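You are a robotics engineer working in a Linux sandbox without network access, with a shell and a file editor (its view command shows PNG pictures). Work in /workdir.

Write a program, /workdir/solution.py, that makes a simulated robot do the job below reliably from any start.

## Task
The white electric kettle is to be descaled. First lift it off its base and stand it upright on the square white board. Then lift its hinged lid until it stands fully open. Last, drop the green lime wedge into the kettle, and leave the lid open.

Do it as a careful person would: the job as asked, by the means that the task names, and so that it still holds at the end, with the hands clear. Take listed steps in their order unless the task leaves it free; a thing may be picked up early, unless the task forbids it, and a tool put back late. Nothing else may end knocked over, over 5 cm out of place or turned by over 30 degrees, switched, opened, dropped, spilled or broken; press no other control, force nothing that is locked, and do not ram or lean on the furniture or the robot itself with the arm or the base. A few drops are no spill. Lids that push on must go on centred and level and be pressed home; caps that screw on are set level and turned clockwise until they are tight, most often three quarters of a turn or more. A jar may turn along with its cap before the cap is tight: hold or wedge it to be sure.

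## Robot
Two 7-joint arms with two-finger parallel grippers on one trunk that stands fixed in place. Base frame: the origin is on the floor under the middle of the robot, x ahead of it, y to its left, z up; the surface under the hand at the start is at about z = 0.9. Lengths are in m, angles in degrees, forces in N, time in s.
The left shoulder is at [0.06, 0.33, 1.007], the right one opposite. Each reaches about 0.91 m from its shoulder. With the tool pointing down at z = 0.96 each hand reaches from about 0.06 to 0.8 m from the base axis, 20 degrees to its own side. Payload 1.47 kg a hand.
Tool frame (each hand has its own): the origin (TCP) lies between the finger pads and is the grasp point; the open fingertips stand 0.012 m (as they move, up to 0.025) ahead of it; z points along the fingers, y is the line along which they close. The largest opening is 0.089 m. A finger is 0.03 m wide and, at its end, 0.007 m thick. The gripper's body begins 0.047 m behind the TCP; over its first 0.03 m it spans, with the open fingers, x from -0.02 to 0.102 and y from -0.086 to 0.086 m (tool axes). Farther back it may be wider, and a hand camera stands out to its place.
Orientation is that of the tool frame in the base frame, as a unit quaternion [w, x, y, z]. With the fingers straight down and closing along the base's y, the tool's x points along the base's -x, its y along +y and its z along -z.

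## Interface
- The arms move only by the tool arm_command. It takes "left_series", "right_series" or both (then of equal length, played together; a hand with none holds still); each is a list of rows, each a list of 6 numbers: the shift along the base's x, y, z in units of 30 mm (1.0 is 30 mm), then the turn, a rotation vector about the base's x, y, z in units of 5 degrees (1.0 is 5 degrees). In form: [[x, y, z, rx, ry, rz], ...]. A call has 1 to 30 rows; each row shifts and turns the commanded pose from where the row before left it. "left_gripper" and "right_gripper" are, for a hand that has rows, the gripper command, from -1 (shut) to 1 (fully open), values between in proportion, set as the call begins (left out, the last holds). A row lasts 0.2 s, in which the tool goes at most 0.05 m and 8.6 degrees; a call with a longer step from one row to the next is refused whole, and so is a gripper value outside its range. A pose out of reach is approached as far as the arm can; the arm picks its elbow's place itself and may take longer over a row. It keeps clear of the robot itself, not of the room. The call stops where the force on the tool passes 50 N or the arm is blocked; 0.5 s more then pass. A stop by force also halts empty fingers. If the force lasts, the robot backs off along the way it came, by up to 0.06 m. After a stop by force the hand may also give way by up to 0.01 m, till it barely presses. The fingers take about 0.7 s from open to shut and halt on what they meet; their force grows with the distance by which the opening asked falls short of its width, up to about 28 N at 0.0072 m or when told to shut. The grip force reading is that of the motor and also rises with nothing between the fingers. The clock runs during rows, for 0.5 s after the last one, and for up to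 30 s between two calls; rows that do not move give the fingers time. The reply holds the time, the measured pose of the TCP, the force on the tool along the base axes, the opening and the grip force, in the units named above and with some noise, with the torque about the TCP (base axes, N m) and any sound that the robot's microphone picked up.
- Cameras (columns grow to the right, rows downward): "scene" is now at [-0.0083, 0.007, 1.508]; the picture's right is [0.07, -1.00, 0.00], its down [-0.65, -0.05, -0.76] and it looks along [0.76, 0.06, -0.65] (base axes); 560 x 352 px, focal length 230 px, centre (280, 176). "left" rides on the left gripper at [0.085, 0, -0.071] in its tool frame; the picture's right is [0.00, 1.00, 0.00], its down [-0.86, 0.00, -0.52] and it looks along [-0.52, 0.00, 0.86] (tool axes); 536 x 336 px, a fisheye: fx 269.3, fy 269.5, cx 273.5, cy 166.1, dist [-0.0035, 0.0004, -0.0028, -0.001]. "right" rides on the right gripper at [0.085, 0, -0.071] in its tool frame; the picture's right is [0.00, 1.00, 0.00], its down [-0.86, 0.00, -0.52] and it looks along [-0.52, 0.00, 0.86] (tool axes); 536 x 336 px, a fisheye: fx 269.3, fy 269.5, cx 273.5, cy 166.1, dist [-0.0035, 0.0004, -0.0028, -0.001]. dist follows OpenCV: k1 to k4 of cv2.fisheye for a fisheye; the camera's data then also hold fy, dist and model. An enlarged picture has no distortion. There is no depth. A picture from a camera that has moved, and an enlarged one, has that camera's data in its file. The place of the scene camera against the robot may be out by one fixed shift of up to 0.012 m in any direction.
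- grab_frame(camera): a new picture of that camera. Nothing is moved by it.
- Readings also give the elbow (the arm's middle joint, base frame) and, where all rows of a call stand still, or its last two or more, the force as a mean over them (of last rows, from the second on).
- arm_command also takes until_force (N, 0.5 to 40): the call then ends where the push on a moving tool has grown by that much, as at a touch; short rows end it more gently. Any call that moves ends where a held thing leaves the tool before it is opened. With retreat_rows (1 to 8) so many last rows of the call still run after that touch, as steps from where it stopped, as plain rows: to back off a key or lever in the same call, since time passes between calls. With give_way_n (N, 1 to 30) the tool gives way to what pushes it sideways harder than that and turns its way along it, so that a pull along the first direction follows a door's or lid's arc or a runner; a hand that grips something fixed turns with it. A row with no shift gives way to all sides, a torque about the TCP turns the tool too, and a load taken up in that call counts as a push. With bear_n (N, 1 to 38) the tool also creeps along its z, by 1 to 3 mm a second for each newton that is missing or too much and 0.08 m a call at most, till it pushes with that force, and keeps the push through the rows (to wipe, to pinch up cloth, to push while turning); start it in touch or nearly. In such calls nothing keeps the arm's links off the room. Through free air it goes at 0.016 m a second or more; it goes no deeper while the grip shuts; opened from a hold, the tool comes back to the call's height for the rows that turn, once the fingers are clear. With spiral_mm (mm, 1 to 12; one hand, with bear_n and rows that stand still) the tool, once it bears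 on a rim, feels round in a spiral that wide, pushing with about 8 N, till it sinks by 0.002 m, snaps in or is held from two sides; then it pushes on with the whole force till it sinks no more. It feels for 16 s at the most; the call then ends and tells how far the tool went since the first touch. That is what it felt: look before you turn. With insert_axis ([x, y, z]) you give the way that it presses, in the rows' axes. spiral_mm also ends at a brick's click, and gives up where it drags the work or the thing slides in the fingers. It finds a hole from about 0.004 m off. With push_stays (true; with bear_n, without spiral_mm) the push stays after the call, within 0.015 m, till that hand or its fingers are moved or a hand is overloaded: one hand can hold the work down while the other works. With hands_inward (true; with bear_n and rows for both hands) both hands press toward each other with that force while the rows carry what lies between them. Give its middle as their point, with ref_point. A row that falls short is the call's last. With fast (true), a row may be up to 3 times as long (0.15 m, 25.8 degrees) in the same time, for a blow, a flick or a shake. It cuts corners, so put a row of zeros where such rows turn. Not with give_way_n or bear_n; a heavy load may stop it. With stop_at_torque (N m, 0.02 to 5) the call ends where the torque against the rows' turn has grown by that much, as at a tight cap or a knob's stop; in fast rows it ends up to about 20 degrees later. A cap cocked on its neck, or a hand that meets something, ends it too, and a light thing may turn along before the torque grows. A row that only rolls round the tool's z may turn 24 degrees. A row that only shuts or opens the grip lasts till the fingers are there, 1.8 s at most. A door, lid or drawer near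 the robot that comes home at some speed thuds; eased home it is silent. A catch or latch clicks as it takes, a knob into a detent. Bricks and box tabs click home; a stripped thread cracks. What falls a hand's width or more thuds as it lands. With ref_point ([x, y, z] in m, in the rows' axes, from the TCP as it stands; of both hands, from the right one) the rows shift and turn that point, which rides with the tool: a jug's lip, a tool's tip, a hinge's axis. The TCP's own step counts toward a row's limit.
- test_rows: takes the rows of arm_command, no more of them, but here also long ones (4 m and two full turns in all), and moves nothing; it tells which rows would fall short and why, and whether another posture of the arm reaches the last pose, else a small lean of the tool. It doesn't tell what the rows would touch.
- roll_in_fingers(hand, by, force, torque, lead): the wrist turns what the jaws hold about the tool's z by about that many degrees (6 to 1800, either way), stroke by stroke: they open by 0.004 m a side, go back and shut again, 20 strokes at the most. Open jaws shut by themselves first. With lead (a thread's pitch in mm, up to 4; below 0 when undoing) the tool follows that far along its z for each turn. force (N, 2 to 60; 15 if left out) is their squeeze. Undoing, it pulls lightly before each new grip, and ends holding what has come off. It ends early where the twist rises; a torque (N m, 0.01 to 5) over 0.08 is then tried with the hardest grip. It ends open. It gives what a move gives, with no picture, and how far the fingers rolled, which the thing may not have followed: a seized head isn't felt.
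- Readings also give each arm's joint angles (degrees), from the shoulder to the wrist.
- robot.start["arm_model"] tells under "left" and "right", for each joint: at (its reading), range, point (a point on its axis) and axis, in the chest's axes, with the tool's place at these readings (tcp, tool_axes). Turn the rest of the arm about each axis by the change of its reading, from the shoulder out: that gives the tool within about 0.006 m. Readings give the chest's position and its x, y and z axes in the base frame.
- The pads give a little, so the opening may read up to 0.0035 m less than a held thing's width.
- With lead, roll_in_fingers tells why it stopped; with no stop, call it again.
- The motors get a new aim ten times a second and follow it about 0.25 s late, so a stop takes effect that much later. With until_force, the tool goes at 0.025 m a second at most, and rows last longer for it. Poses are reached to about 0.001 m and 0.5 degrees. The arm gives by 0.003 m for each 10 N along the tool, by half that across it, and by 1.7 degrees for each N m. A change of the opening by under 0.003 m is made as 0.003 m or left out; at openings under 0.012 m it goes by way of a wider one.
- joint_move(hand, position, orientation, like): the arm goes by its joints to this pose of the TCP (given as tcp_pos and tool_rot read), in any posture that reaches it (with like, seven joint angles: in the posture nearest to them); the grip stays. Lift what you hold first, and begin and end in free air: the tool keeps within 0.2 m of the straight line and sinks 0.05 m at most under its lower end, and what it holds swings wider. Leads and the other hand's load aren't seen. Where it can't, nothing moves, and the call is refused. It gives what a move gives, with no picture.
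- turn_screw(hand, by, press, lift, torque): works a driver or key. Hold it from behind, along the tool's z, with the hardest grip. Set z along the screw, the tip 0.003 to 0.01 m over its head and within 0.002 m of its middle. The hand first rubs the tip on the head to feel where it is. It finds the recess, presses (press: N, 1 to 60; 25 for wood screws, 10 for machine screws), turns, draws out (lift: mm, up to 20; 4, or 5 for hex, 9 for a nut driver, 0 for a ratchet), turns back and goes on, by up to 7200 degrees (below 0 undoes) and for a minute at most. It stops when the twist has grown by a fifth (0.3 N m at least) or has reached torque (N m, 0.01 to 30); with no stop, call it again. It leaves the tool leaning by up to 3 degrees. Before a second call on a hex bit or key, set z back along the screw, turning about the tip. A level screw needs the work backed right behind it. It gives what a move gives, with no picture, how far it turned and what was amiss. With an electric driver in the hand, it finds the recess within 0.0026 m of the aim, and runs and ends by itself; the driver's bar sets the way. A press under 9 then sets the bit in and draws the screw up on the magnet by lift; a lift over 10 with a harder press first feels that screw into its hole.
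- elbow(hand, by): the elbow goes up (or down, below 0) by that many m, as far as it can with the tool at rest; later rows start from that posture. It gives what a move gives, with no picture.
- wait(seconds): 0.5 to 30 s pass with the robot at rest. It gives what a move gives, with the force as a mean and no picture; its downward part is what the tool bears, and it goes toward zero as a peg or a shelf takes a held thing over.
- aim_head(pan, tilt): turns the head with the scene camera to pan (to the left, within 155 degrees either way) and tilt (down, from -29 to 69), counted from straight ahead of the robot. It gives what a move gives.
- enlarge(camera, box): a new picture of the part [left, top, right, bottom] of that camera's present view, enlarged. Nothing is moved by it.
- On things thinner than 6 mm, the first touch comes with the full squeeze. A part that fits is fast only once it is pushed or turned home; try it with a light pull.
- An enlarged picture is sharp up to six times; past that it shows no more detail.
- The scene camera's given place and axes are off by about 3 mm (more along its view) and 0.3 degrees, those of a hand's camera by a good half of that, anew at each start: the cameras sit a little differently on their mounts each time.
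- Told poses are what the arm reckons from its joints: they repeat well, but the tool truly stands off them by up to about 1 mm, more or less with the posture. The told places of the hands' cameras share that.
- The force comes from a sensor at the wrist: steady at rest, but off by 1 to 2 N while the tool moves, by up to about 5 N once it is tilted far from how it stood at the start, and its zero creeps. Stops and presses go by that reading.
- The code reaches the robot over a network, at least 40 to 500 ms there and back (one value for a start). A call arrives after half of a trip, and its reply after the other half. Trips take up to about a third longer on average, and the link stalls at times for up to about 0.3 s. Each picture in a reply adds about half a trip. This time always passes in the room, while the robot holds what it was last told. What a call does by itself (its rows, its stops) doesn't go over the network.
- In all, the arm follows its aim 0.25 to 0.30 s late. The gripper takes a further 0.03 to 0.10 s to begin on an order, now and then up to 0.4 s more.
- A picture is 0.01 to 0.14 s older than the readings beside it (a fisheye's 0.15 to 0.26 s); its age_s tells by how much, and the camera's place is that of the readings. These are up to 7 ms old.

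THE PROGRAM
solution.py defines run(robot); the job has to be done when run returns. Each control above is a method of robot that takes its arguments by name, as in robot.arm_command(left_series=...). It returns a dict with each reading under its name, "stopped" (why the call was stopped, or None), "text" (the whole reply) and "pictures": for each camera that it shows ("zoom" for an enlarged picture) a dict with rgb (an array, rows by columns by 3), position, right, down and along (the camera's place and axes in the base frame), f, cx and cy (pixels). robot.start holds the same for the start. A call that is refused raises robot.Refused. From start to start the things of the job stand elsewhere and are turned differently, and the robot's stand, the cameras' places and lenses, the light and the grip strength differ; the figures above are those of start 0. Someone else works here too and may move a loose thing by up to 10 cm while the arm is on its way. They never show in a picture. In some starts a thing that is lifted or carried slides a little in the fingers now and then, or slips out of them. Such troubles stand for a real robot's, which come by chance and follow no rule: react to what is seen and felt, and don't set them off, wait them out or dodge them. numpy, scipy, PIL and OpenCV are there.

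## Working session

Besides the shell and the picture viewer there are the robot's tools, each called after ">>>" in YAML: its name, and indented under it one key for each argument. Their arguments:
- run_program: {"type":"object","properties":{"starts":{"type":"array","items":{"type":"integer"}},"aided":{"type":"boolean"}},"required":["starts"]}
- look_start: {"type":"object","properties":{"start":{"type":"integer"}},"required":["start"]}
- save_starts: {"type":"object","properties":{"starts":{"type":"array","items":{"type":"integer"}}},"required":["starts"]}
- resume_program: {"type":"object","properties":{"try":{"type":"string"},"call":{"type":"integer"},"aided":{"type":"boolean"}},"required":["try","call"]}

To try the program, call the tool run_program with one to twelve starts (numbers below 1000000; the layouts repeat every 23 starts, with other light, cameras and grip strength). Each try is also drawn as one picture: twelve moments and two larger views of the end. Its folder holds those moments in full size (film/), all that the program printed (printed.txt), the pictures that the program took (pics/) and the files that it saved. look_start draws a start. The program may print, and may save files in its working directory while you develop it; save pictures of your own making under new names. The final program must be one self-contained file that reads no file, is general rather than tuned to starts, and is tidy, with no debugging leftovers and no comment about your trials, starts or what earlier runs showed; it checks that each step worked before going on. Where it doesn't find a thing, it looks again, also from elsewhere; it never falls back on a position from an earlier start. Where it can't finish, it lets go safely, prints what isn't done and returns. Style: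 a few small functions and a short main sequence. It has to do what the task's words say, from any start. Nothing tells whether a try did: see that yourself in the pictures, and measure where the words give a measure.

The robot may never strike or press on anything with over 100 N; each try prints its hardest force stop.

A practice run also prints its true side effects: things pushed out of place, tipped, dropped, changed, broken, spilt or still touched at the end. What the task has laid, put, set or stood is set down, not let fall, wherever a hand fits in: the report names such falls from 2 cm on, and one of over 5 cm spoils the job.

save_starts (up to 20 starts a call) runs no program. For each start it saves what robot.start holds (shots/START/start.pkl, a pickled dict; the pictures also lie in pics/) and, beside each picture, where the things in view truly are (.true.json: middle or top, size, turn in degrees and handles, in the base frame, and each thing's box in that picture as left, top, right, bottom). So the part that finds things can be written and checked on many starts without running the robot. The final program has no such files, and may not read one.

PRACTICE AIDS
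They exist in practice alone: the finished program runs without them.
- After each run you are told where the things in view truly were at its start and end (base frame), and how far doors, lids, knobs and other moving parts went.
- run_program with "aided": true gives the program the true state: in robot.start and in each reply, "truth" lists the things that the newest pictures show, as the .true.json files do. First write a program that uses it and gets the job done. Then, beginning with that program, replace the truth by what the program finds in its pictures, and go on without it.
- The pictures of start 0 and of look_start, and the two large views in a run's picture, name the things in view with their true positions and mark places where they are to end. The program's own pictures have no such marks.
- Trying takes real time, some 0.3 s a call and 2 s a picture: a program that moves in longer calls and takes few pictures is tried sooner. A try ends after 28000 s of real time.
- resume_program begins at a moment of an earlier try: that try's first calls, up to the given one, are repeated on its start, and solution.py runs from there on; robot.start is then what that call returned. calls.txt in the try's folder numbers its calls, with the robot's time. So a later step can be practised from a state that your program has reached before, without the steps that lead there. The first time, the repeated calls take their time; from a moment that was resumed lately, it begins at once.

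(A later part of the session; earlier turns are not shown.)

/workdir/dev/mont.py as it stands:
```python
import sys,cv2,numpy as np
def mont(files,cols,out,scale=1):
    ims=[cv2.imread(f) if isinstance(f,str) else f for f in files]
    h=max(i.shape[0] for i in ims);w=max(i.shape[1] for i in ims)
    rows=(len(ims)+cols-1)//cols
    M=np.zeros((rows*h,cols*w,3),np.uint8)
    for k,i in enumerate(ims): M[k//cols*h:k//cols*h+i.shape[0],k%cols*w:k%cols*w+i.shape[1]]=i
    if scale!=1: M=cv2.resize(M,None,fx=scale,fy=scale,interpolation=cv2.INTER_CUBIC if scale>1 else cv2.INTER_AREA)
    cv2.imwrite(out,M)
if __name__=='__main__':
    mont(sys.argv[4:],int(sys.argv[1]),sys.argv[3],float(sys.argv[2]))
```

View /workdir/dev/m1.png

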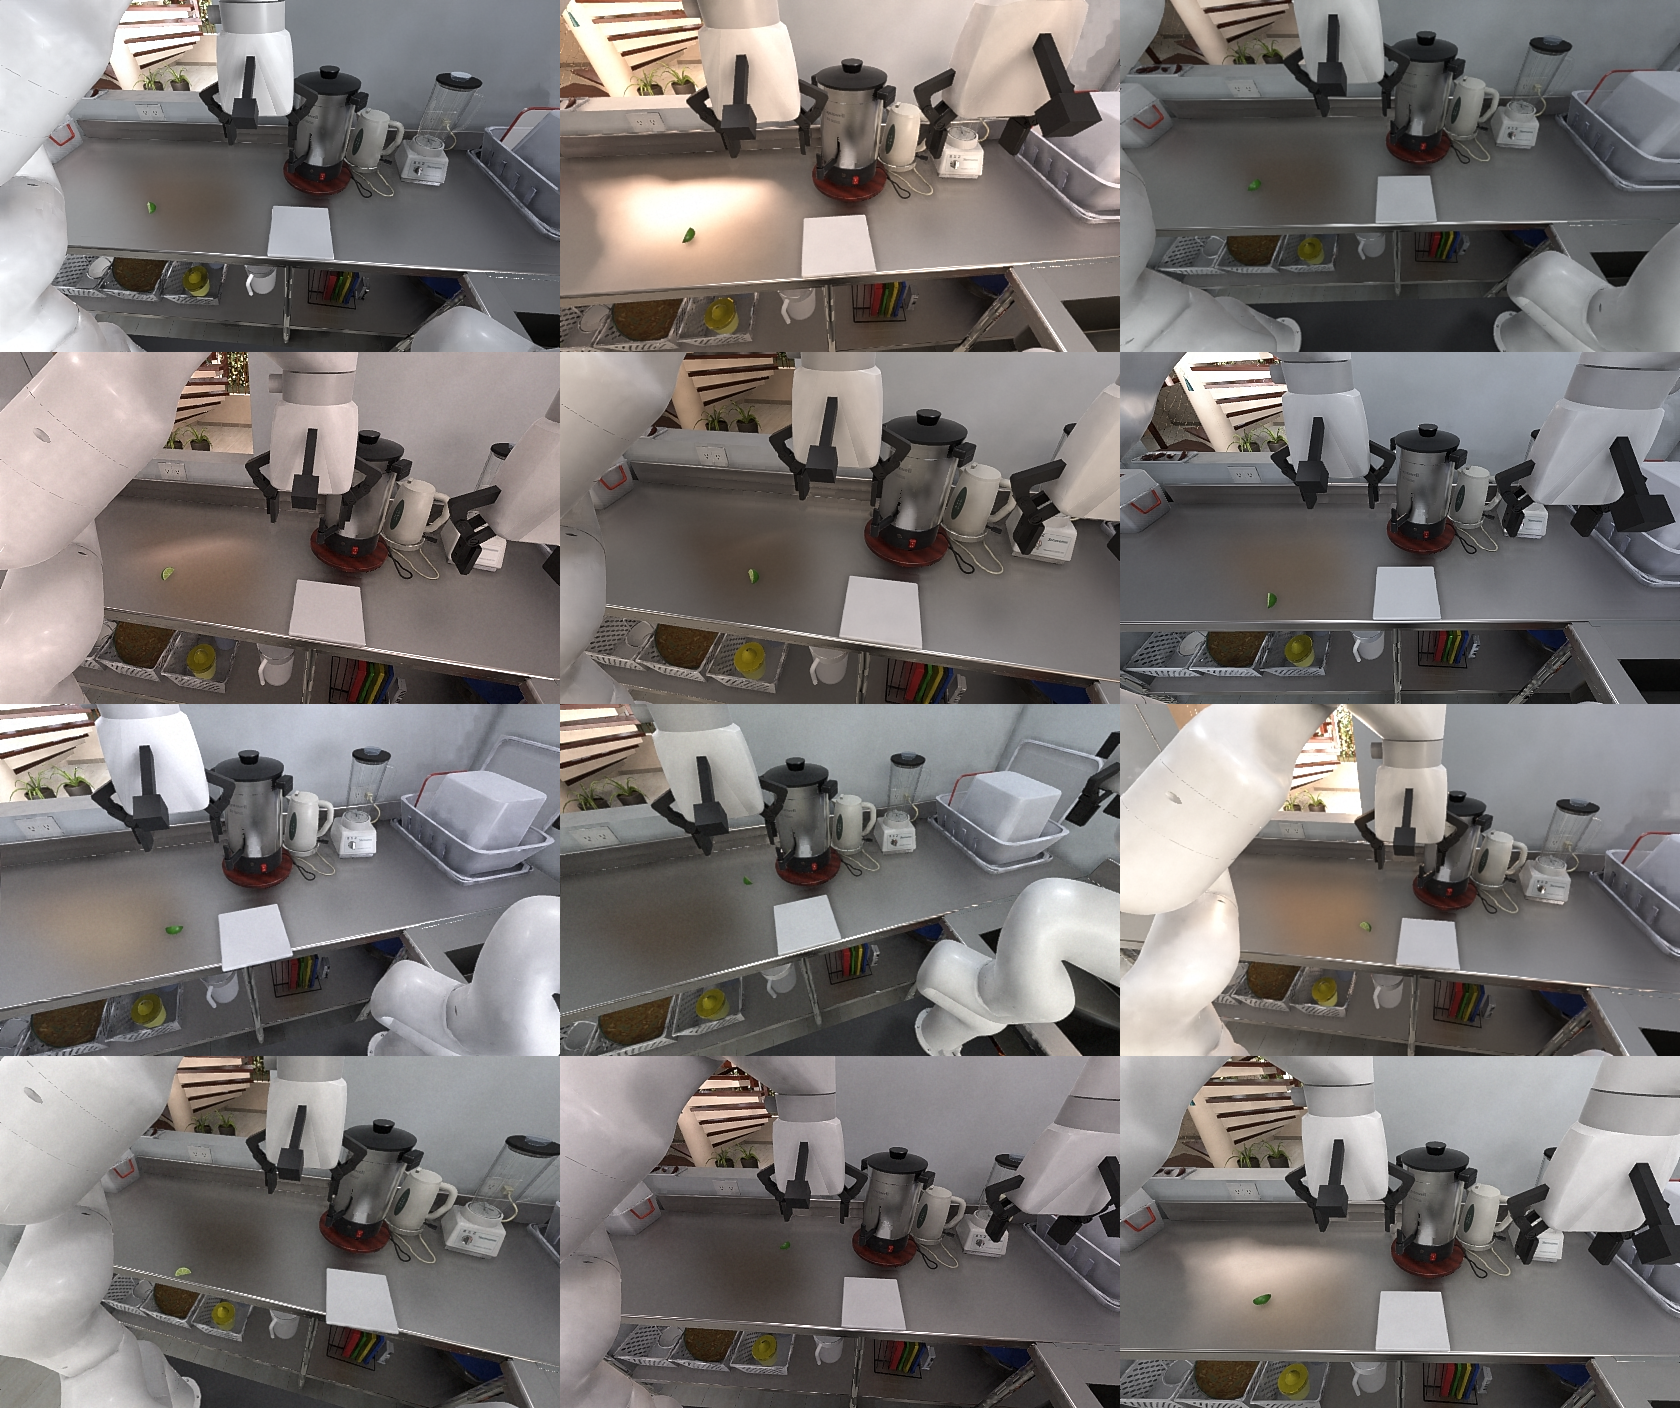

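```bash
cd /workdir; cat > dev/base.py <<'E'
import numpy as np, cv2, pickle
from scipy.spatial.transform import Rotation as Rot

def quat_to_R(q):
    return Rot.from_quat([q[1], q[2], q[3], q[0]]).as_matrix()
def R_to_quat(R):
    q = Rot.from_matrix(R).as_quat()
    return [float(q[3]), float(q[0]), float(q[1]), float(q[2])]
def frame(z, x):
    z = np.array(z, float); z /= np.linalg.norm(z)
    x = np.array(x, float); x = x - z * (x @ z); x /= np.linalg.norm(x)
    return np.column_stack([x, np.cross(z, x), z])
def aim(az, pitch):
    """tool pointing along azimuth az, pitched down; camera on top side (x up)"""
    a, p = np.radians(az), np.radians(pitch)
    z = np.array([np.cos(a) * np.cos(p), np.sin(a) * np.cos(p), -np.sin(p)])
    x = np.array([np.cos(a) * np.sin(p), np.sin(a) * np.sin(p), np.cos(p)])
    return frame(z, x)
class Bot:
    def __init__(s, robot):
        s.r = robot; s.last = robot.start; s.n = 0
    def pose(s, h):
        return np.array(s.last[h + '_tcp_pos']), quat_to_R(s.last[h + '_tool_rot'])
    def rows(s, h, p, R, step=0.04, deg=8.0):
        p0, R0 = s.pose(h)
        d = np.array(p) - p0
        w = Rot.from_matrix(R @ R0.T).as_rotvec(degrees=True)
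        n = int(max(1, np.ceil(np.linalg.norm(d) / step), np.ceil(np.linalg.norm(w) / deg)))
        return [list(map(float, np.r_[d / n / 0.03, w / n / 5]))] * n
    def go(s, h, p, R=None, step=0.04, deg=8.0, grip=None, **k):
        if R is None: R = s.pose(h)[1]
        rows = s.rows(h, p, R, step, deg)
        while rows:
            a = {h + '_series': rows[:30]}
            if grip is not None: a[h + '_gripper'] = grip
            s.last = s.r.arm_command(**a, **k); rows = rows[30:]
            if s.last['stopped']: break
        s.show(h, p)
        return s.last
    def show(s, h, p=None):
        L = s.last
        print(h, 't', L['time_s'], 'at', L[h + '_tcp_pos'], 'want', None if p is None else np.round(p, 4), 'F', L[h + '_force'], 'T', L[h + '_wrist_torque'], 'w', L[h + '_width'], L[h + '_finger_force'], 'q', L[h + '_joint angles'], 'el', L[h+'_elbow'], 'stop', L['stopped'])
    def jm(s, h, p, R, like=None):
        k = {} if like is None else dict(like=like)
        s.last = s.r.joint_move(hand=h, position=[float(v) for v in p], orientation=R_to_quat(R), **k)
        s.show(h, p)
E
cat > dev/e1.py <<'E'
def run(robot):
    b = Bot(robot)
    r = robot.aim_head(pan=-20, tilt=30); print(r['text']); print(list(r.keys()), list(r.get('pictures', {})))
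    r = robot.enlarge(camera='scene', box=[220, 120, 340, 230]); print(r['text']); print({k: (v if k != 'rgb' else v.shape) for k, v in r['pictures']['zoom'].items()})
    # right hand: look at kettle from several sides
    for az, pitch, dist in [(30, 20, 0.28), (63, 10, 0.25), (0, 20, 0.28), (20, 60, 0.2)]:
        R = aim(az, pitch)
        tgt = np.array([0.79, -0.35, 1.05])
        p = tgt - dist * R[:, 2] + np.array([0, 0, 0.06])
        t = robot.test_rows(right_series=b.rows('right', p, R)); print(t['text'])
        try:
            b.jm('right', p, R)
        except robot.Refused as e:
            print('refused', e); continue
        r = robot.grab_frame(camera='right')
        r = robot.enlarge(camera='right', box=[168, 0, 368, 200])
    r = b.go('right', b.pose('right')[0] + [0, 0, 0.02]); print(r['text'], list(r['pictures']))
E
cat dev/base.py dev/e1.py > solution.py
```

```text
(no output)
```

>>> run_program:
  starts: [0]
  aided: true

```text
start 0: the program ran to its end; ended at 18 s after 19 calls; force stops 0; side effects: blender jar tipped; blender jar was pushed out of place; blender lid was pushed out of place; picture: runs/003_start0/film.png
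truly, at the start (base frame, m): electric kettle middle [0.804, -0.318, 1.017], turned -117.0 degrees; pineapple board middle [0.43, -0.03, 0.906], turned -90.0 degrees; kettle lid middle [0.815, -0.299, 1.116], turned to -0.0 degrees (shut 0.0, open 85.0); lime wedge middle [0.496, 0.486, 0.911], turned -144.0 degrees; urn spigot middle [0.585, 0.006, 1.08], turned to 0.0 degrees (shut 0.0, open 60.0); urn lid middle [0.715, -0.095, 1.285], turned -128.0 degrees
truly, at the end (base frame, m): electric kettle middle [0.804, -0.318, 1.017], turned -117.0 degrees; pineapple board middle [0.43, -0.03, 0.906], turned -90.0 degrees; kettle lid middle [0.815, -0.299, 1.116], turned to -0.0 degrees (shut 0.0, open 85.0); lime wedge middle [0.496, 0.486, 0.911], turned -144.0 degrees; urn lid middle [0.715, -0.095, 1.285], turned -128.0 degrees; blender drive coupling middle [0.753, -0.496, 1.012], turned to -0.0 degrees (shut 0.0, open 360.0); blender dial middle [0.671, -0.457, 0.974], turned to 0.0 degrees (shut 0.0, open 90.0); blender base middle [0.74, -0.494, 0.973], turned -98.0 degrees; kettle switch middle [0.767, -0.386, 0.937], turned to 0.0 degrees (shut 0.0, open 14.0); urn spigot middle [0.585, 0.006, 1.08], turned to 0.0 degrees (shut 0.0, open 60.0); kettle base cord middle [0.749, -0.265, 0.925]; coffee urn middle [0.683, -0.07, 1.095], turned -128.0 degrees; coffee urn cord middle [0.746, -0.197, 0.933]; kettle base middle [0.814, -0.291, 0.914], turned -116.0 degrees; kettle base plug middle [0.928, -0.154, 1.04], turned -90.0 degrees; blender rotor middle [0.643, -0.604, 0.945], turned to -0.0 degrees (shut 0.0, open 360.0)
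truly, parts that move: kettle lid turns from 0 (shut) to 85 (open) degrees: -0 at the start, -0 to -0 on the way, -0 at the end; urn spigot turns from 0 (shut) to 60 (open) degrees: 0 at the start, 0 to 0 on the way, 0 at the end; blender rotor turns from 0 (shut) to 360 (open) degrees: 0 at the start, 0 to 0 on the way, -0 at the end; blender dial turns from 0 (shut) to 90 (open) degrees: 0 at the start, 0 to 0 on the way, 0 at the end; kettle switch turns from 0 (shut) to 14 (open) degrees: 0 at the start, 0 to 0 on the way, 0 at the end; blender drive coupling turns from 0 (shut) to 360 (open) degrees: -0 at the start, -0 to -0 on the way, -0 at the end; urn switch turns from -12 (shut) to 12 (open) degrees: -12 at the start, -12 to -12 on the way, -12 at the end
8]), 'right': array([-0.3427, -0.9394,  0.    ]), 'down': array([-0.4685,  0.1709, -0.8668]), 'along': array([ 0.8143, -0.297 , -0.4987]), 'f': 735.4, 'cx': 280.0, 'cy': 179.2, 'age_s': 0.032, 'rgb': (352, 560, 3)}
right hand would fall short: row 8, 9, 10, 11, 12, 13, 14, 15, 16, 17, 18, 19, 20 (row 8: the arm would meet the robot's body; short by 0.013 m and 5.0 degrees; another posture of the arm reaches the last pose)
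right t 6.5 at [0.562, -0.4811, 1.2055] want [ 0.5621 -0.4816  1.2058] F [-0.1, 0.1, -0.1] T [-0.06, -0.02, -0.03] w 0.0888 0.0 q [43.1, -38.2, -58.5, 121.8, 34.1, 35.0, -74.8] el [-0.026, -0.4722, 1.2541] stop None
every row is in reach
right t 9.7 at [0.6773, -0.5691, 1.1563] want [ 0.6782 -0.5694  1.1534] F [-0.3, -0.3, 0.8] T [-0.12, 0.04, -0.03] w 0.0888 0.1 q [-47.5, 51.9, 10.7, 41.4, 70.5, 102.7, -95.6] el [0.2439, -0.517, 1.1471] stop None
every row is in reach
right t 13.0 at [0.5263, -0.3502, 1.2061] want [ 0.5269 -0.35    1.2058] F [-0.5, -0.3, -0.4] T [-0.03, -0.08, 0.03] w 0.0888 0.2 q [-26.4, -40.3, 25.2, 141.6, 72.1, 11.9, -58.8] el [-0.067, -0.2419, 1.261] stop None
every row is in reach
right t 16.6 at [0.6966, -0.3849, 1.2825] want [ 0.696  -0.3842  1.2832] F [-0.1, -0.1, -0.1] T [-0.02, -0.03, -0.01] w 0.0888 0.0 q [-15.7, 32.7, 14.9, 28.3, 4.3, 92.4, -23.8] el [0.2569, -0.3721, 1.2259] stop None
right t 17.8 at [0.6947, -0.384, 1.2843] want [ 0.6966 -0.3849  1.3025] F [-0.1, -0.5, 0.1] T [0.03, -0.01, 0.02] w 0.0888 0.1 q [-15.9, 32.0, 14.9, 29.3, 4.4, 92.1, -23.8] el [0.254, -0.3709, 1.2291] stop None
time_s: 17.8
left_tcp_pos: [0.3153, 0.0558, 1.3106]
left_tool_rot: [0.0, 0.0, 1.0, -0.001]
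left_force: [-0.2, -0.3, -0.1]
left_wrist_torque: [0.06, -0.04, 0.01]
left_width: 0.0888
left_finger_force: 0.2
left_joint angles: [38.4, 1.7, 9.1, 53.5, -0.3, 124.7, -132.7]
left_elbow: [0.102, 0.2859, 1.298]
right_tcp_pos: [0.6947, -0.384, 1.2843]
right_tool_rot: [-0.045, 0.951, 0.167, 0.256]
right_force: [-0.1, -0.5, 0.1]
right_wrist_torque: [0.03, -0.01, 0.02]
right_width: 0.0888
right_finger_force: 0.1
right_joint angles: [-15.9, 32.0, 14.9, 29.3, 4.4, 92.1, -23.8]
right_elbow: [0.254, -0.3709, 1.2291]
right hand out of reach, approached as far as the arm can: row 1 (row 1: the arm is stretched; short by 0.019 m and 0.0 degrees)
right joints allow a turn about the tool's z of: [200.0, -150.0]
chest position: [-0.0, 0.0001, 1.0071]
chest axes: [[1.0, 0.0, 0.0], [0.0, 1.0, 0.0], [0.0, 0.0, 1.0]]
head pan, tilt: [-20.0, 29.9] []
```

```bash
cd /workdir; ls runs/003_start0 runs/003_start0/pics; cat runs/003_start0/calls.txt; head -c 3000 runs/003_start0/printed.txt; python3 dev/mont.py 3 1 dev/m1.png $(ls runs/003_start0/pics/*.png | grep -v 000_)
```

```text
runs/003_start0:
calls.txt
film
film.png
pics
printed.txt
solution.py

runs/003_start0/pics:
000_left.json
000_left.png
000_right.json
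000_right.png
000_scene.json
000_scene.png
002_zoom.json
002_zoom.png
006_right.json
006_right.png
007_zoom.json
007_zoom.png
010_right.json
010_right.png
011_zoom.json
011_zoom.png
015_right.json
015_right.png
016_zoom.json
016_zoom.png
019_right.json
019_right.png
020_zoom.json
020_zoom.png
1 1.4 s aim_head
2 1.5 s enlarge
3 1.8 s test_rows
4 6.5 s joint_move
5 6.7 s grab_frame
6 6.9 s enlarge
7 7.1 s test_rows
8 9.7 s joint_move
9 9.8 s grab_frame
10 10.0 s enlarge
11 10.2 s test_rows
12 13.0 s joint_move
13 13.1 s grab_frame
14 13.3 s enlarge
15 13.5 s test_rows
16 16.6 s joint_move
17 16.7 s grab_frame
18 16.9 s enlarge
19 17.8 s arm_command
time_s: 1.4
left_tcp_pos: [0.3153, 0.0558, 1.3106]
left_tool_rot: [0.0, 0.0, 1.0, -0.001]
left_force: [0.0, 0.0, 0.0]
left_wrist_torque: [0.01, 0.0, 0.0]
left_width: 0.0888
left_finger_force: 0.0
left_joint angles: [38.4, 1.7, 9.1, 53.5, -0.3, 124.7, -132.7]
left_elbow: [0.1019, 0.2861, 1.2979]
right_tcp_pos: [0.2282, -0.5707, 1.34]
right_tool_rot: [-0.001, 0.001, 1.0, 0.0]
right_force: [0.0, -0.1, 0.0]
right_wrist_torque: [0.01, 0.01, 0.0]
right_width: 0.0888
right_finger_force: 0.1
right_joint angles: [-39.2, -8.6, -12.0, 57.6, -2.4, 130.9, 127.4]
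right_elbow: [0.0579, -0.343, 1.3041]
chest position: [-0.0, 0.0001, 1.0071]
chest axes: [[1.0, 0.0, 0.0], [0.0, 1.0, 0.0], [0.0, 0.0, 1.0]]
head pan, tilt: [-20.0, 29.9]
['stopped', 'text', 'time_s', 'left_tcp_pos', 'left_tool_rot', 'left_force', 'left_wrist_torque', 'left_width', 'left_finger_force', 'left_joint angles', 'left_elbow', 'right_tcp_pos', 'right_tool_rot', 'right_force', 'right_wrist_torque', 'right_width', 'right_finger_force', 'right_joint angles', 'right_elbow', 'chest position', 'chest axes', 'head pan, tilt', 'truth', 'pictures'] []
3.20 times; it has an f, cx and cy of its own
{'position': array([-0.0072, -0.0345,  1.5258]), 'right': array([-0.3427, -0.9394,  0.    ]), 'down': array([-0.4685,  0.1709, -0.8668]), 'along': array([ 0.8143, -0.297 , -0.4987]), 'f': 735.4, 'cx': 280.0, 'cy': 179.2, 'age_s': 0.032, 'rgb': (352, 560, 3)}
right hand would fall short: row 8, 9, 10, 11, 12, 13, 14, 15, 16, 17, 18, 19, 20 (row 8: the arm would meet the robot's body; short by 0.013 m and 5.0 degrees; another posture of the arm reaches the last pose)
right t 6.5 at [0.562, -0.4811, 1.2055] want [ 0.5621 -0.4816  1.2058] F [-0.1, 0.1, -0.1] T [-0.06, -0.02, -0.03] w 0.0888 0.0 q [43.1, -38.2, -58.5, 121.8, 34.1, 35.0, -74.8] el [-0.026, -0.4722, 1.2541] stop None
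every row is in reach
right t 9.7 at [0.6773, -0.5691, 1.1563] want [ 0.6782 -0.5694  1.1534] F [-0.3, -0.3, 0.8] T [-0.12, 0.04, -0.03] w 0.0888 0.1 q [-47.5, 51.9, 10.7, 41.4, 70.5, 102.7, -95.6] el [0.2439, -0.517, 1.1471] stop None
every row is in reach
right t 13.0 at [0.5263, -0.3502, 1.2061] want [ 0.5269 -0.35    1.2058] F [-0.5, -0.3, -0.4] T [-0.03, -0.08, 0.03] w 0.0888 0.2 q [-26.4, -40.3, 25.2, 141.6, 72.1, 11.9, -58.8] el [-0.067, -0.2419, 1.261] stop None
every row is in reach
right t 16.6 at [0.6966, -0.3849, 1.2825] want [ 0.696  -0.3842  1.2832] F [-0.1, -0.1, -0.1] T [-0.02, -0.03, -0.01] w 0.0888 0.0 q [-15.7, 32.7, 14.9, 28.3, 4.3, 92.4, -23.8] el [0.2569, -0.3721, 1.2259] stop None
right t 17.8 at [0.6947, -0.384, 1.2843] want [ 0.6966 -0.3849  1.3025] F [-0.1, -0.5, 0.1] T [0.03, -0.01, 0.02] w 0.0888 0.1 q [-15.9, 32.0, 14.9, 29.3, 4.4, 92.1, -23.8] el [0.254, -0.3709, 1.2291] stop None
time_s: 17.8
left_tcp_pos: [0.3153, 0.0558, 1.3106]
left_tool_rot: [0.0, 0.0, 1.0, -0.001]
left_force: [-0.2, -0.3, -0.1]
left_wrist_torque: [0.06, -0.04, 0.01]
left_width: 0.0888
left_finger_force: 0.2
left_joint angles: [38.4, 
```

View /workdir/dev/m1.png

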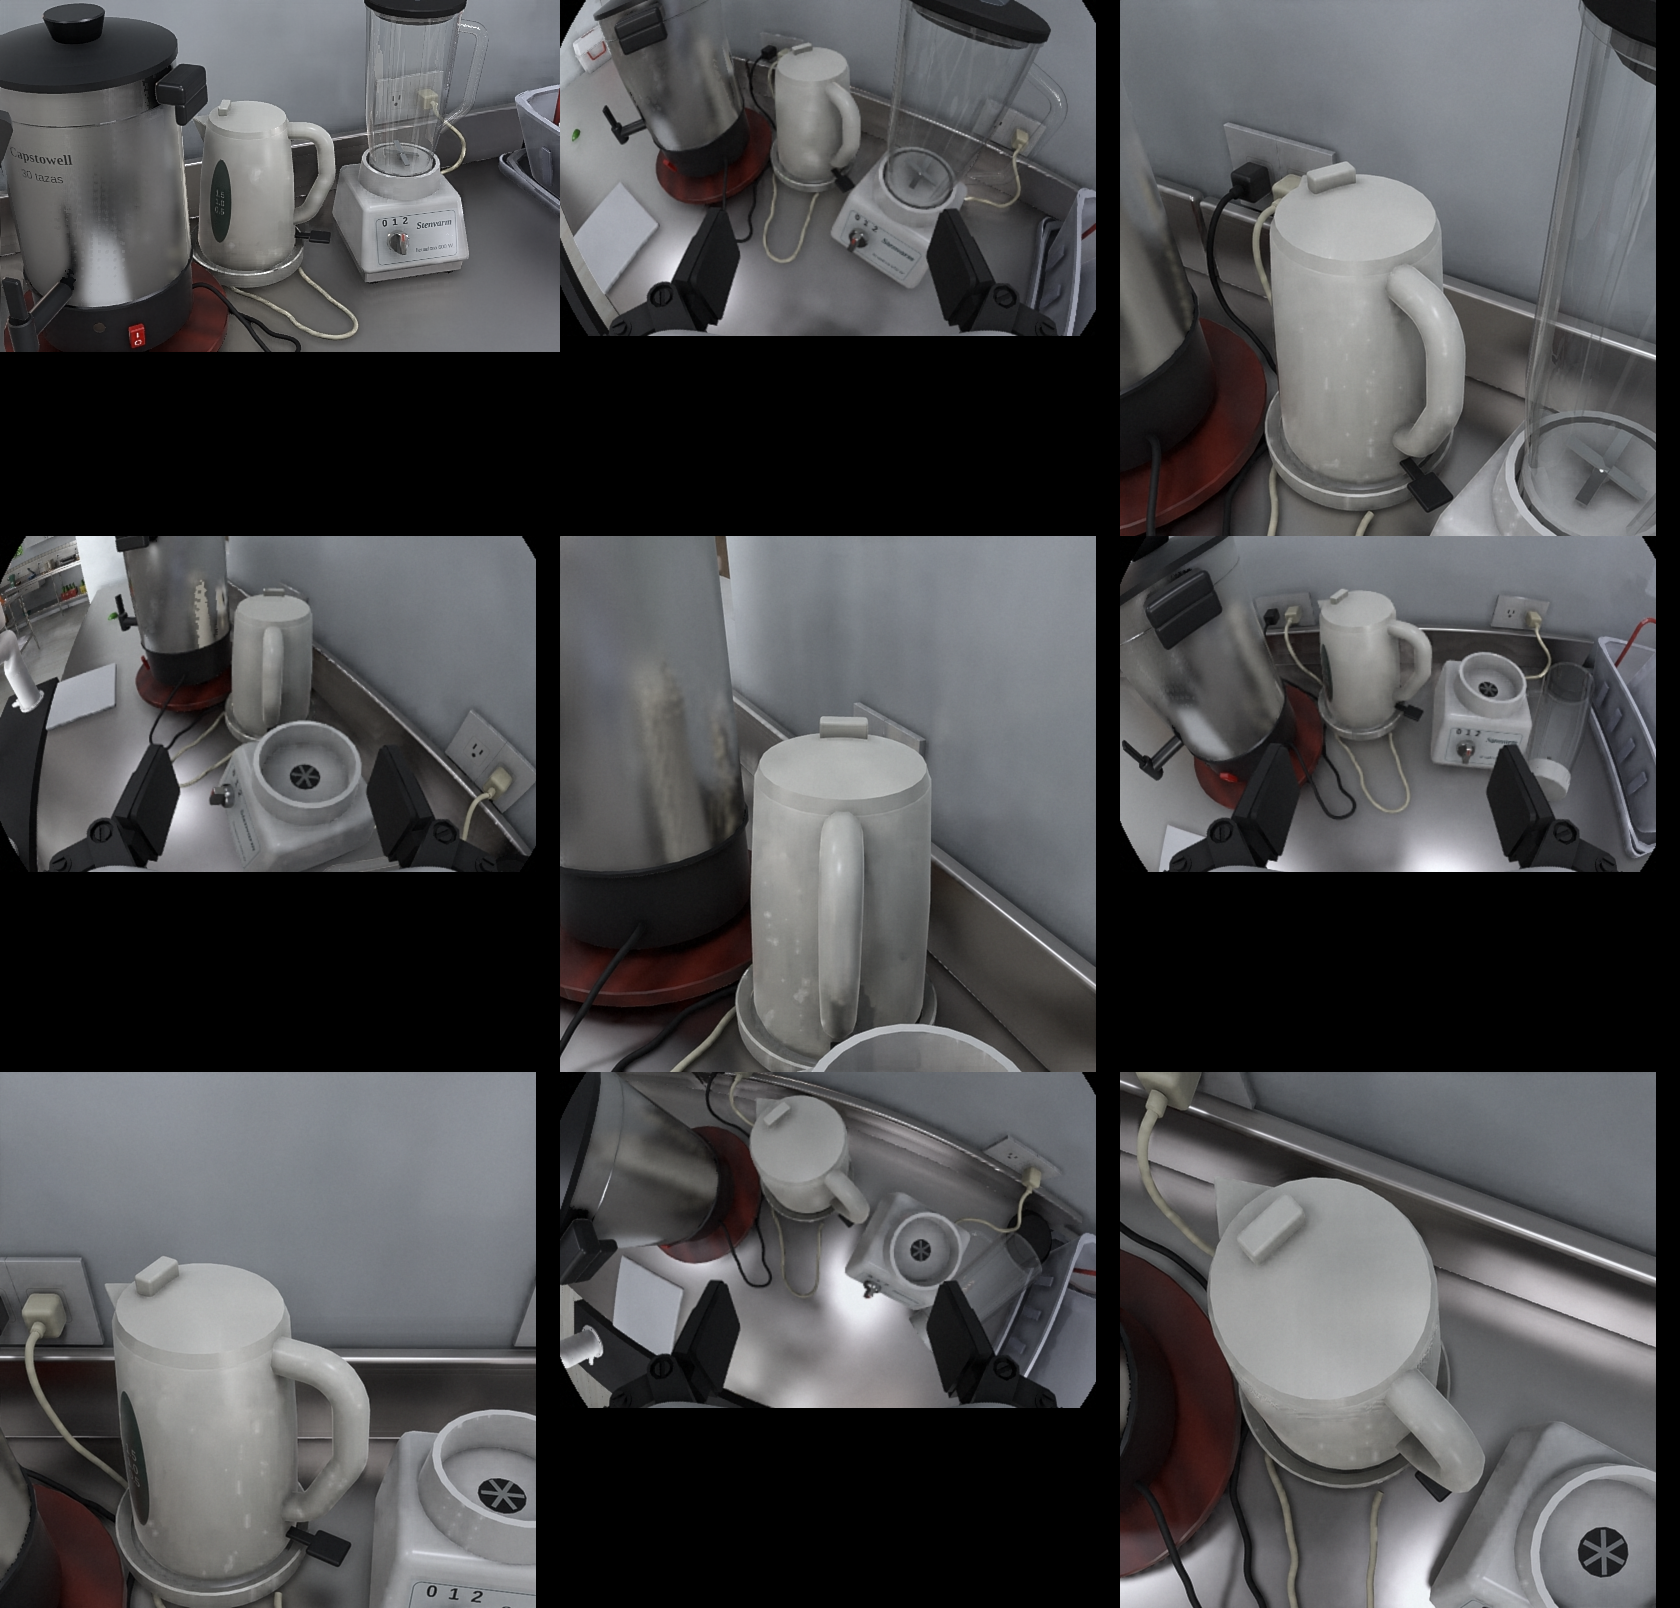

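View /workdir/runs/003_start0/film.png

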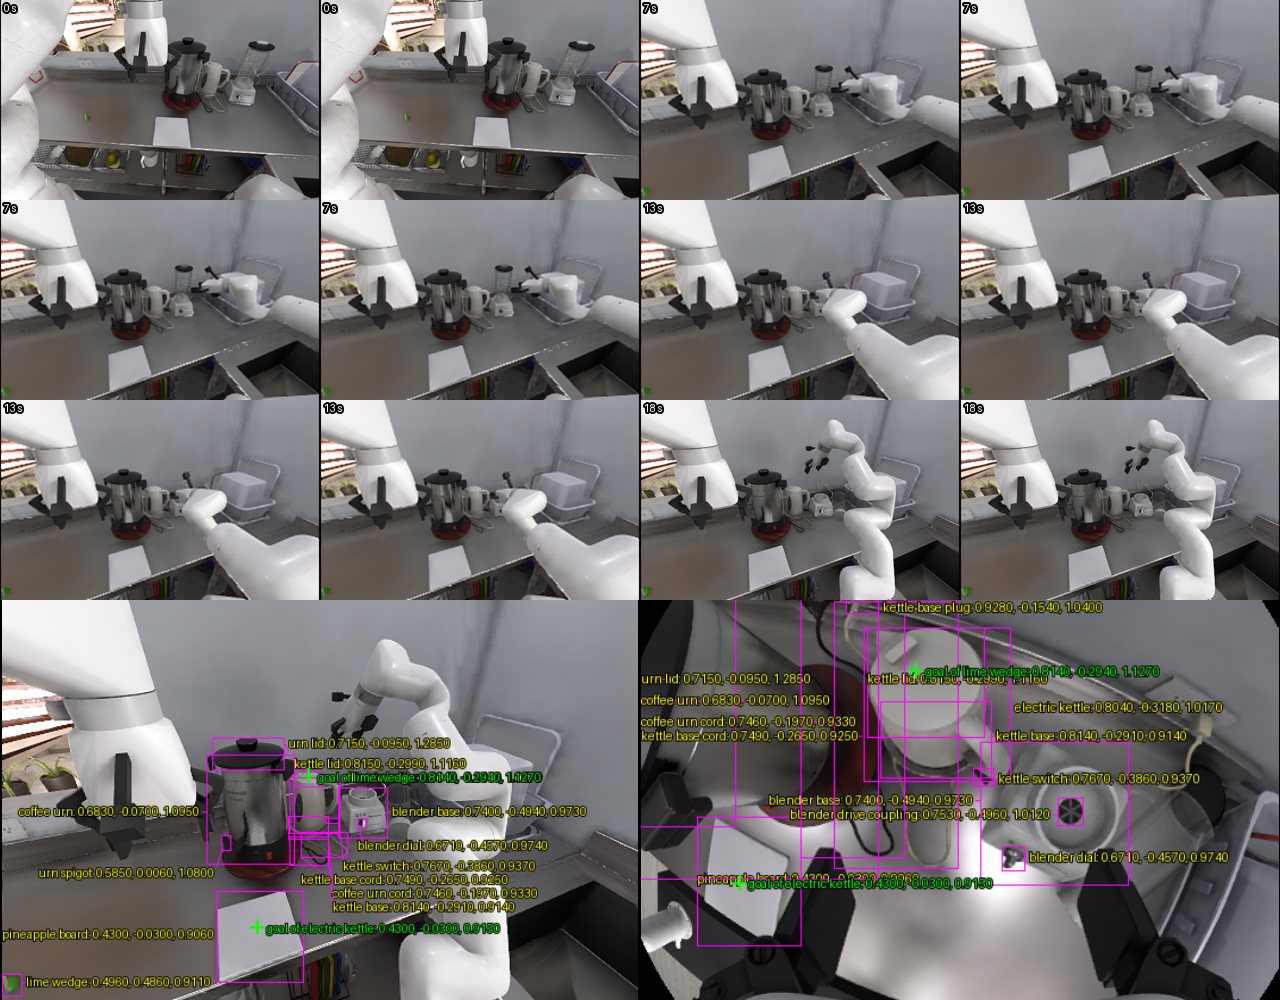

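```bash
cd /workdir; cat > dev/geo.py <<'E'
import json, numpy as np, cv2
def load(path):
    c=json.load(open(path+'.json'))
    for k in('position','right','down','along'): c[k]=np.array(c[k],float)
    c['rgb']=cv2.imread(path+'.png')[:,:,::-1].copy()
    return c
def project(c,P):
    d=np.asarray(P,float)-c['position']
    x,y,z=d@c['right'],d@c['down'],d@c['along']
    if c.get('model')=='fisheye':
        r=np.hypot(x,y)+1e-12; th=np.arctan2(r,z); k=c['dist']
        s=th*(1+k[0]*th**2+k[1]*th**4+k[2]*th**6+k[3]*th**8)/r
    else: s=1/z
    return np.stack([c['cx']+c['f']*x*s,c['cy']+c.get('fy',c['f'])*y*s],-1)
def ray(c,uv):
    uv=np.asarray(uv,float)
    x=(uv[...,0]-c['cx'])/c['f'];y=(uv[...,1]-c['cy'])/c.get('fy',c['f'])
    if c.get('model')=='fisheye':
        r=np.hypot(x,y)+1e-12; th=r.copy(); k=c['dist']
        for _ in range(6): th=r/(1+k[0]*th**2+k[1]*th**4+k[2]*th**6+k[3]*th**8)
        x,y,z=x/r*np.sin(th),y/r*np.sin(th),np.cos(th)
    else: z=np.ones_like(x)
    d=x[...,None]*c['right']+y[...,None]*c['down']+z[...,None]*c['along']
    return d/np.linalg.norm(d,axis=-1,keepdims=True)
def onplane(c,uv,p0,n):
    d=ray(c,uv); n=np.asarray(n,float)
    return c['position']+d*(((np.asarray(p0)-c['position'])@n)/(d@n))[...,None]
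def tri(obs):
    A=np.zeros((3,3));b=np.zeros(3)
    for c,uv in obs:
        d=ray(c,uv);M=np.eye(3)-np.outer(d,d);A+=M;b+=M@c['position']
    p=np.linalg.solve(A,b)
    return p,[np.round(project(c,p)-uv,1) for c,uv in obs]
E
cat > dev/g1.py <<'E'
import sys; sys.path.insert(0,'dev')
from geo import *
from mont import mont
from scipy.spatial.transform import Rotation as Rot
C={n:load('runs/003_start0/pics/'+n) for n in ['002_zoom','007_zoom','011_zoom','016_zoom','020_zoom','006_right','015_right']}
# rectify on handle plane
a=np.radians(-117); u=np.array([np.cos(a),np.sin(a),0]); o=np.array([0.8145,-0.295,0.913])
ims=[]
for n in ['002_zoom','016_zoom','007_zoom']:
    S,H=np.meshgrid(np.arange(-0.1,0.16,0.0005),np.arange(0.25,-0.03,-0.0005))
    P=o+S[...,None]*u+H[...,None]*np.array([0,0,1])
    uv=project(C[n],P).astype(np.float32)
    im=cv2.remap(C[n]['rgb'][:,:,::-1],uv[...,0],uv[...,1],cv2.INTER_CUBIC)
    for s in np.arange(-0.1,0.16,0.02):
        x=int(round((s+0.1)/0.0005)); im[:,x]=im[:,x]*0.6+np.array([0,0,100]); cv2.putText(im,'%d'%round(s*100),(x+2,12),0,0.4,(0,255,255))
    for h in np.arange(0,0.25,0.02):
        y=int(round((0.25-h)/0.0005)); im[y]=im[y]*0.6+np.array([0,0,100]); cv2.putText(im,'%d'%round(h*100),(2,y-2),0,0.4,(0,255,255))
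    ims.append(im)
mont(ims,3,'dev/m1.png')
E
python3 dev/g1.py
```

```text
(no output)
```

View /workdir/dev/m1.png

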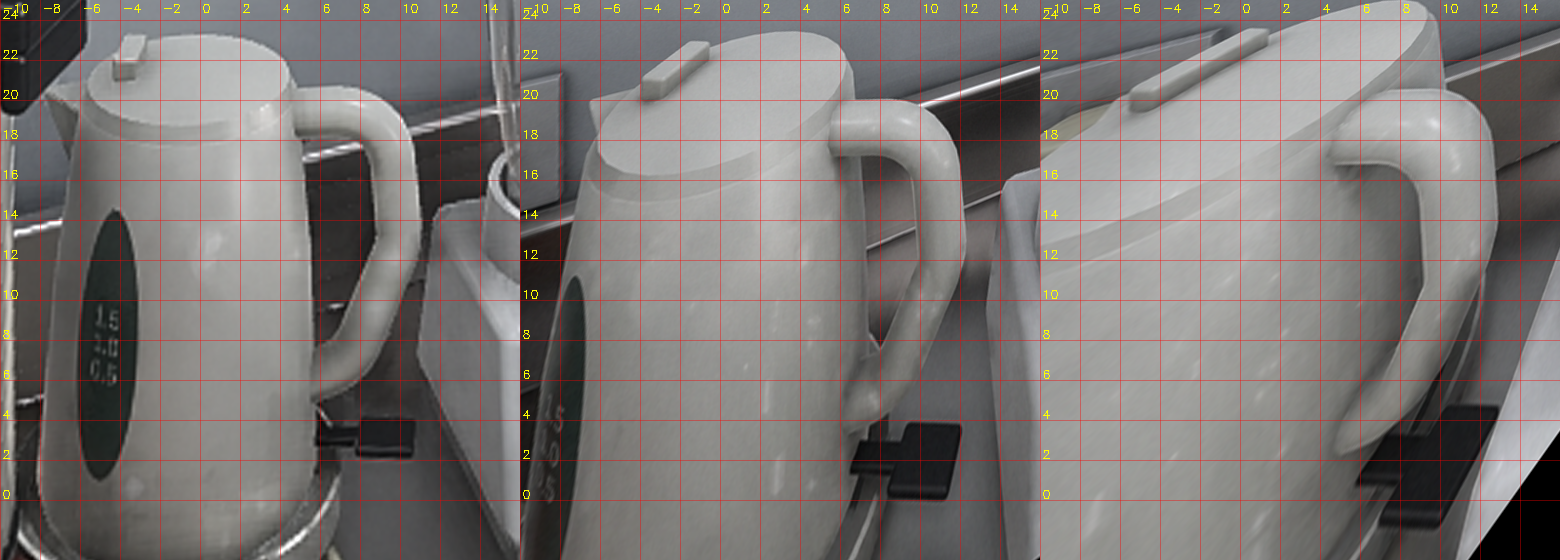

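```bash
cd /workdir; cat > dev/g2.py <<'E'
import sys; sys.path.insert(0,'dev')
from geo import *
from mont import mont
C={n:load('runs/003_start0/pics/'+n) for n in ['006_right','010_right','015_right','019_right']}
ims=[]
for n,c in C.items():
    im=cv2.resize(c['rgb'][:,:,::-1],None,fx=1.8,fy=1.8,interpolation=cv2.INTER_CUBIC)
    im=(255*(im/255.)**0.7).astype(np.uint8)
    for x in range(0,536,50): cv2.line(im,(int(x*1.8),0),(int(x*1.8),8),(0,255,255)); cv2.putText(im,str(x),(int(x*1.8),20),0,0.4,(0,255,255))
    ims.append(im)
mont(ims,2,'dev/m1.png')
print(ims[0].shape)
E
python3 dev/g2.py
```

```text
(605, 965, 3)
```

View /workdir/dev/m1.png

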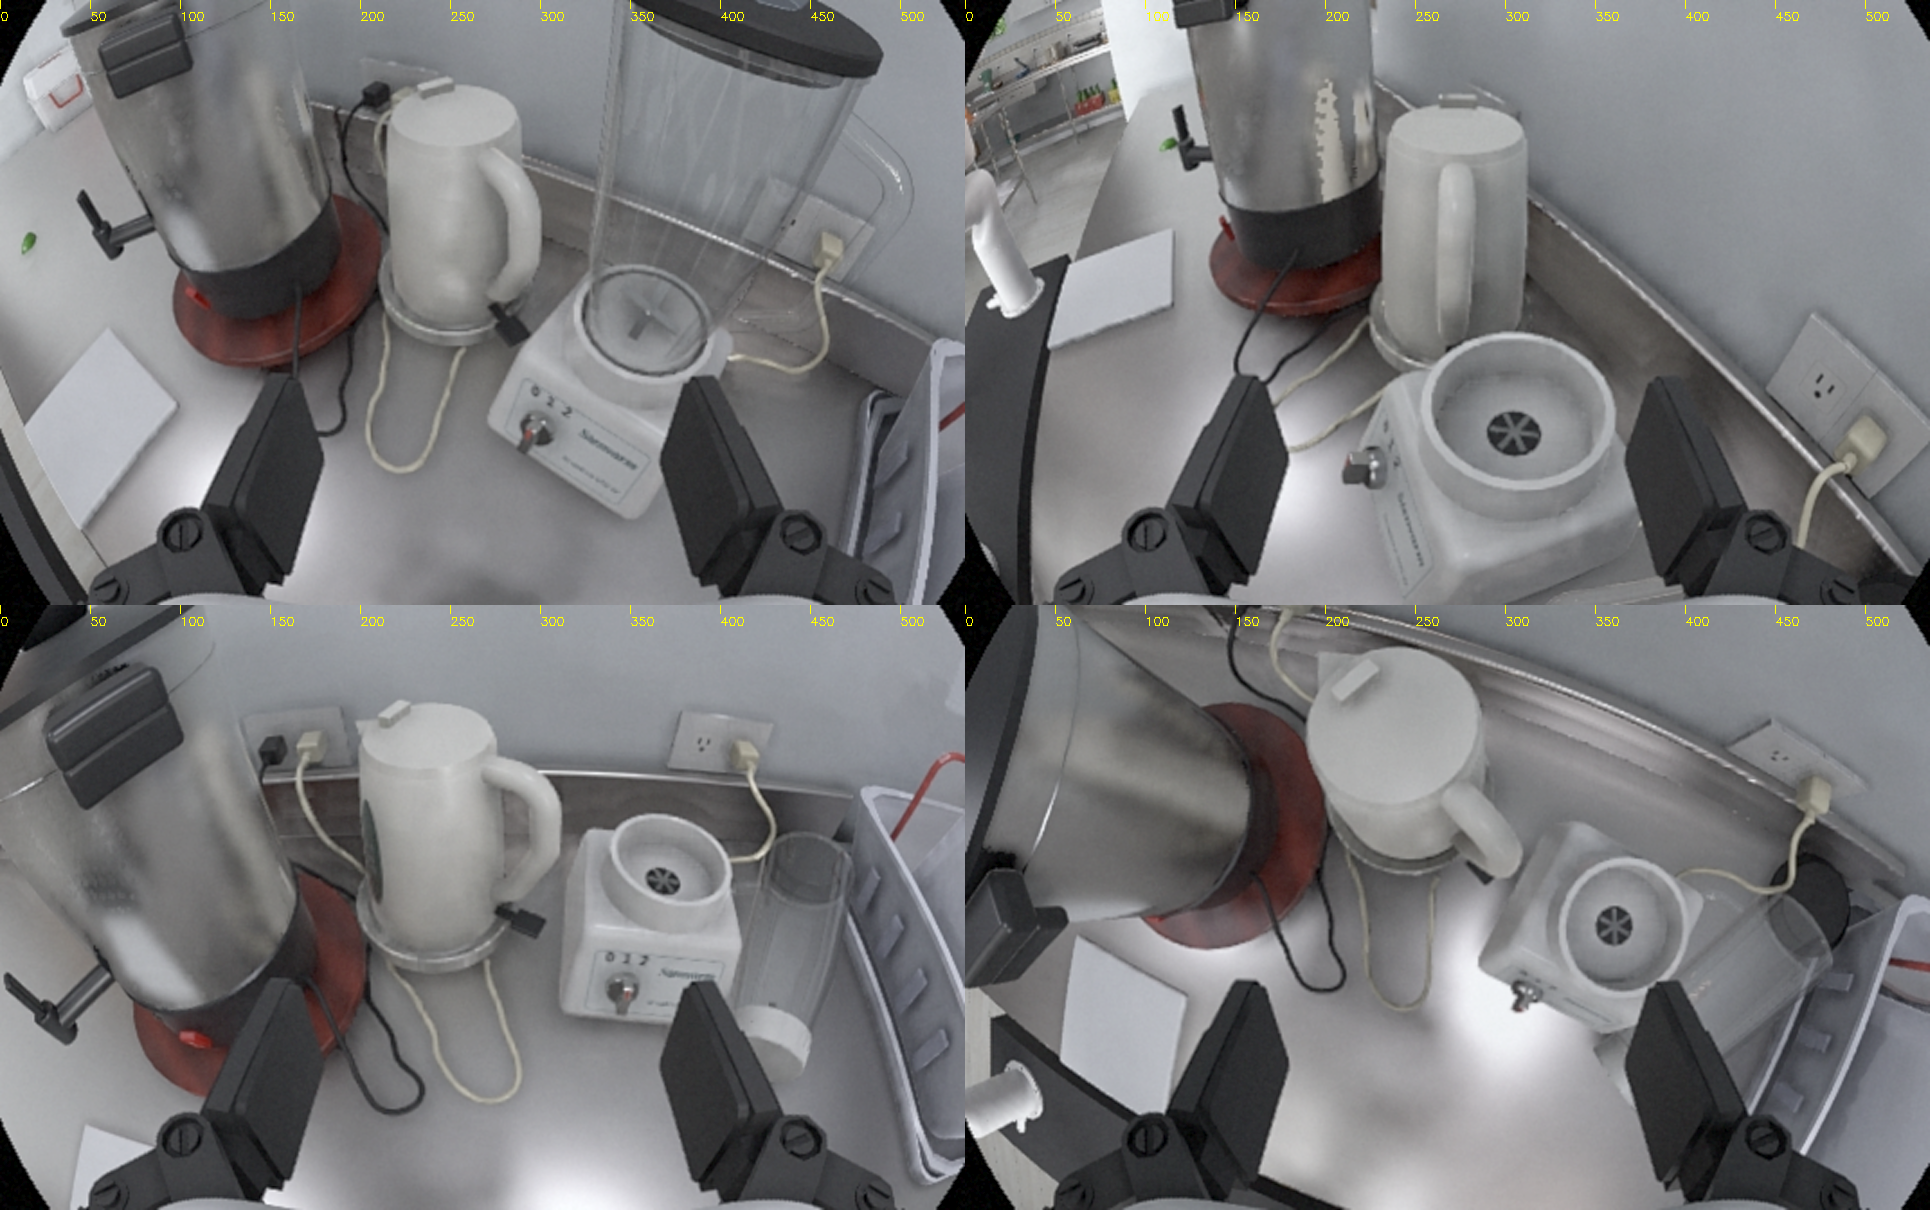

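```bash
cd /workdir; cat > dev/g3.py <<'E'
import sys; sys.path.insert(0,'dev')
from geo import *
np.set_printoptions(precision=4,suppress=True)
C=[load('runs/003_start0/pics/'+n) for n in ['006_right','010_right','015_right','019_right']]
off=[(0,0),(965,0),(0,605),(965,605)]
def T(name,*o):
    print(name,*tri([(C[i],(np.array([x,y])-off[i])/1.8) for i,x,y in o]))
T('urn handle bottom far',(0,191,68),(2,183,737),(3,1066,925))
T('urn handle bottom near',(0,116,97),(2,87,808),(3,990,985))
T('urn handle top far',(0,180,16),(2,160,668),(3,1025,872))
T('blender bottom front left',(0,489,413),(2,561,1008),(3,1480,962))
T('blender top front left',(0,530,352),(2,587,922),(3,1517,945))
T('blender top back left',(2,588,830),(3,1577,822))
T('switch tip',(0,520,337),(2,540,928))
T('spout',(2,356,722),(3,1318,654))
T('cord',(0,400,470),(2,490,1101),(3,1403,1008))
Z=[load('runs/003_start0/pics/'+n) for n in ['007_zoom','011_zoom','016_zoom','020_zoom']]
off=[(1120,0),(560,536),(0,1072),(1120,1072)]
def T(name,*o):
    print(name,*tri([(Z[i],(np.array([x,y])-off[i])) for i,x,y in o]))
T('tab top centre',(0,1331,171),(1,844,720),(2,157,1268),(3,1271,1225))
T('tab top handle-side near-left',(0,1313,181),(1,821,724),(2,149,1280),(3,1255,1256))
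T('tab top handle-side right',(0,1355,169),(1,867,724),(2,178,1260),(3,1304,1211))
T('tab top spout-side left',(0,1306,173),(1,821,717),(2,136,1275),(3,1238,1240))
T('tab top spout-side right',(0,1346,162),(1,867,717),(2,164,1256),(3,1288,1195))
T('tab bottom handle-side left',(0,1315,194),(1,821,738),(2,150,1296),(3,1258,1263))
T('tab bottom handle-side right',(0,1356,181),(1,867,738),(2,179,1275),(3,1307,1219))
T('spout',(2,105,1284),(3,1216,1179))
E
python3 dev/g3.py
```

```text
urn handle bottom far [ 0.6604 -0.2099  1.2174] [array([-0.5, -0.8]), array([-0.7,  0.3]), array([ 1.7, -0.3])]
urn handle bottom near [ 0.6158 -0.1733  1.2217] [array([-2.9, -2.4]), array([-6.8, -3.4]), array([10.6, -2. ])]
urn handle top far [ 0.6769 -0.1967  1.2463] [array([ 5.3, -0.4]), array([-1.4,  2.4]), array([-5.1,  4.2])]
blender bottom front left [ 0.6789 -0.4111  0.9353] [array([0.3, 2.1]), array([-0.1, -2.1]), array([-1.1, -0. ])]
blender top front left [ 0.7108 -0.4275  1.0094] [array([-0. , -1.1]), array([1.4, 1. ]), array([-0.8, -0.6])]
blender top back left [ 0.8192 -0.4414  1.0092] [array([ 0.2, -0. ]), array([-0.2, -0.1])]
switch tip [ 0.7591 -0.3968  0.9401] [array([-0.2,  0.9]), array([-0.2, -0.9])]
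spout [ 0.847  -0.2357  1.1108] [array([-0.4, -0.1]), array([0.5, 0.2])]
cord [ 0.6048 -0.3556  0.8942] [array([-3. ,  0.3]), array([ 3.8, -0.2]), array([-0.7, -1.9])]
tab top centre [ 0.8279 -0.2758  1.1319] [array([ 0.3, -1. ]), array([-0.2,  1.3]), array([ 0.3, -0.3]), array([-0.8,  0.2])]
tab top handle-side near-left [ 0.8133 -0.2732  1.1314] [array([ 1.4, -1.4]), array([-0.3,  0.4]), array([0.5, 1.3]), array([-1.8, -0. ])]
tab top handle-side right [ 0.8383 -0.287   1.1314] [array([ 0.3, -0.9]), array([0.2, 0.9]), array([ 0.1, -0.2]), array([-0.8,  0.6])]
tab top spout-side left [ 0.817  -0.2651  1.1327] [array([ 0.9, -1.2]), array([-0.5,  0.5]), array([0. , 0.8]), array([-0.6, -0.1])]
tab top spout-side right [ 0.8423 -0.2782  1.1321] [array([ 1.1, -0.9]), array([-0.9,  1.7]), array([ 0.2, -0.7]), array([-1.4, -0.3])]
tab bottom handle-side left [ 0.8138 -0.2721  1.1222] [array([ 0.2, -0.7]), array([0. , 1.1]), array([ 0.5, -0.4]), array([-1.4,  0.2])]
tab bottom handle-side right [ 0.839  -0.2864  1.1225] [array([-0.1,  0.2]), array([0.3, 1.3]), array([ 0.1, -1.8]), array([-1.2,  0.8])]
spout [ 0.8475 -0.2367  1.1105] [array([0.7, 0.3]), array([-1. , -0.6])]
```

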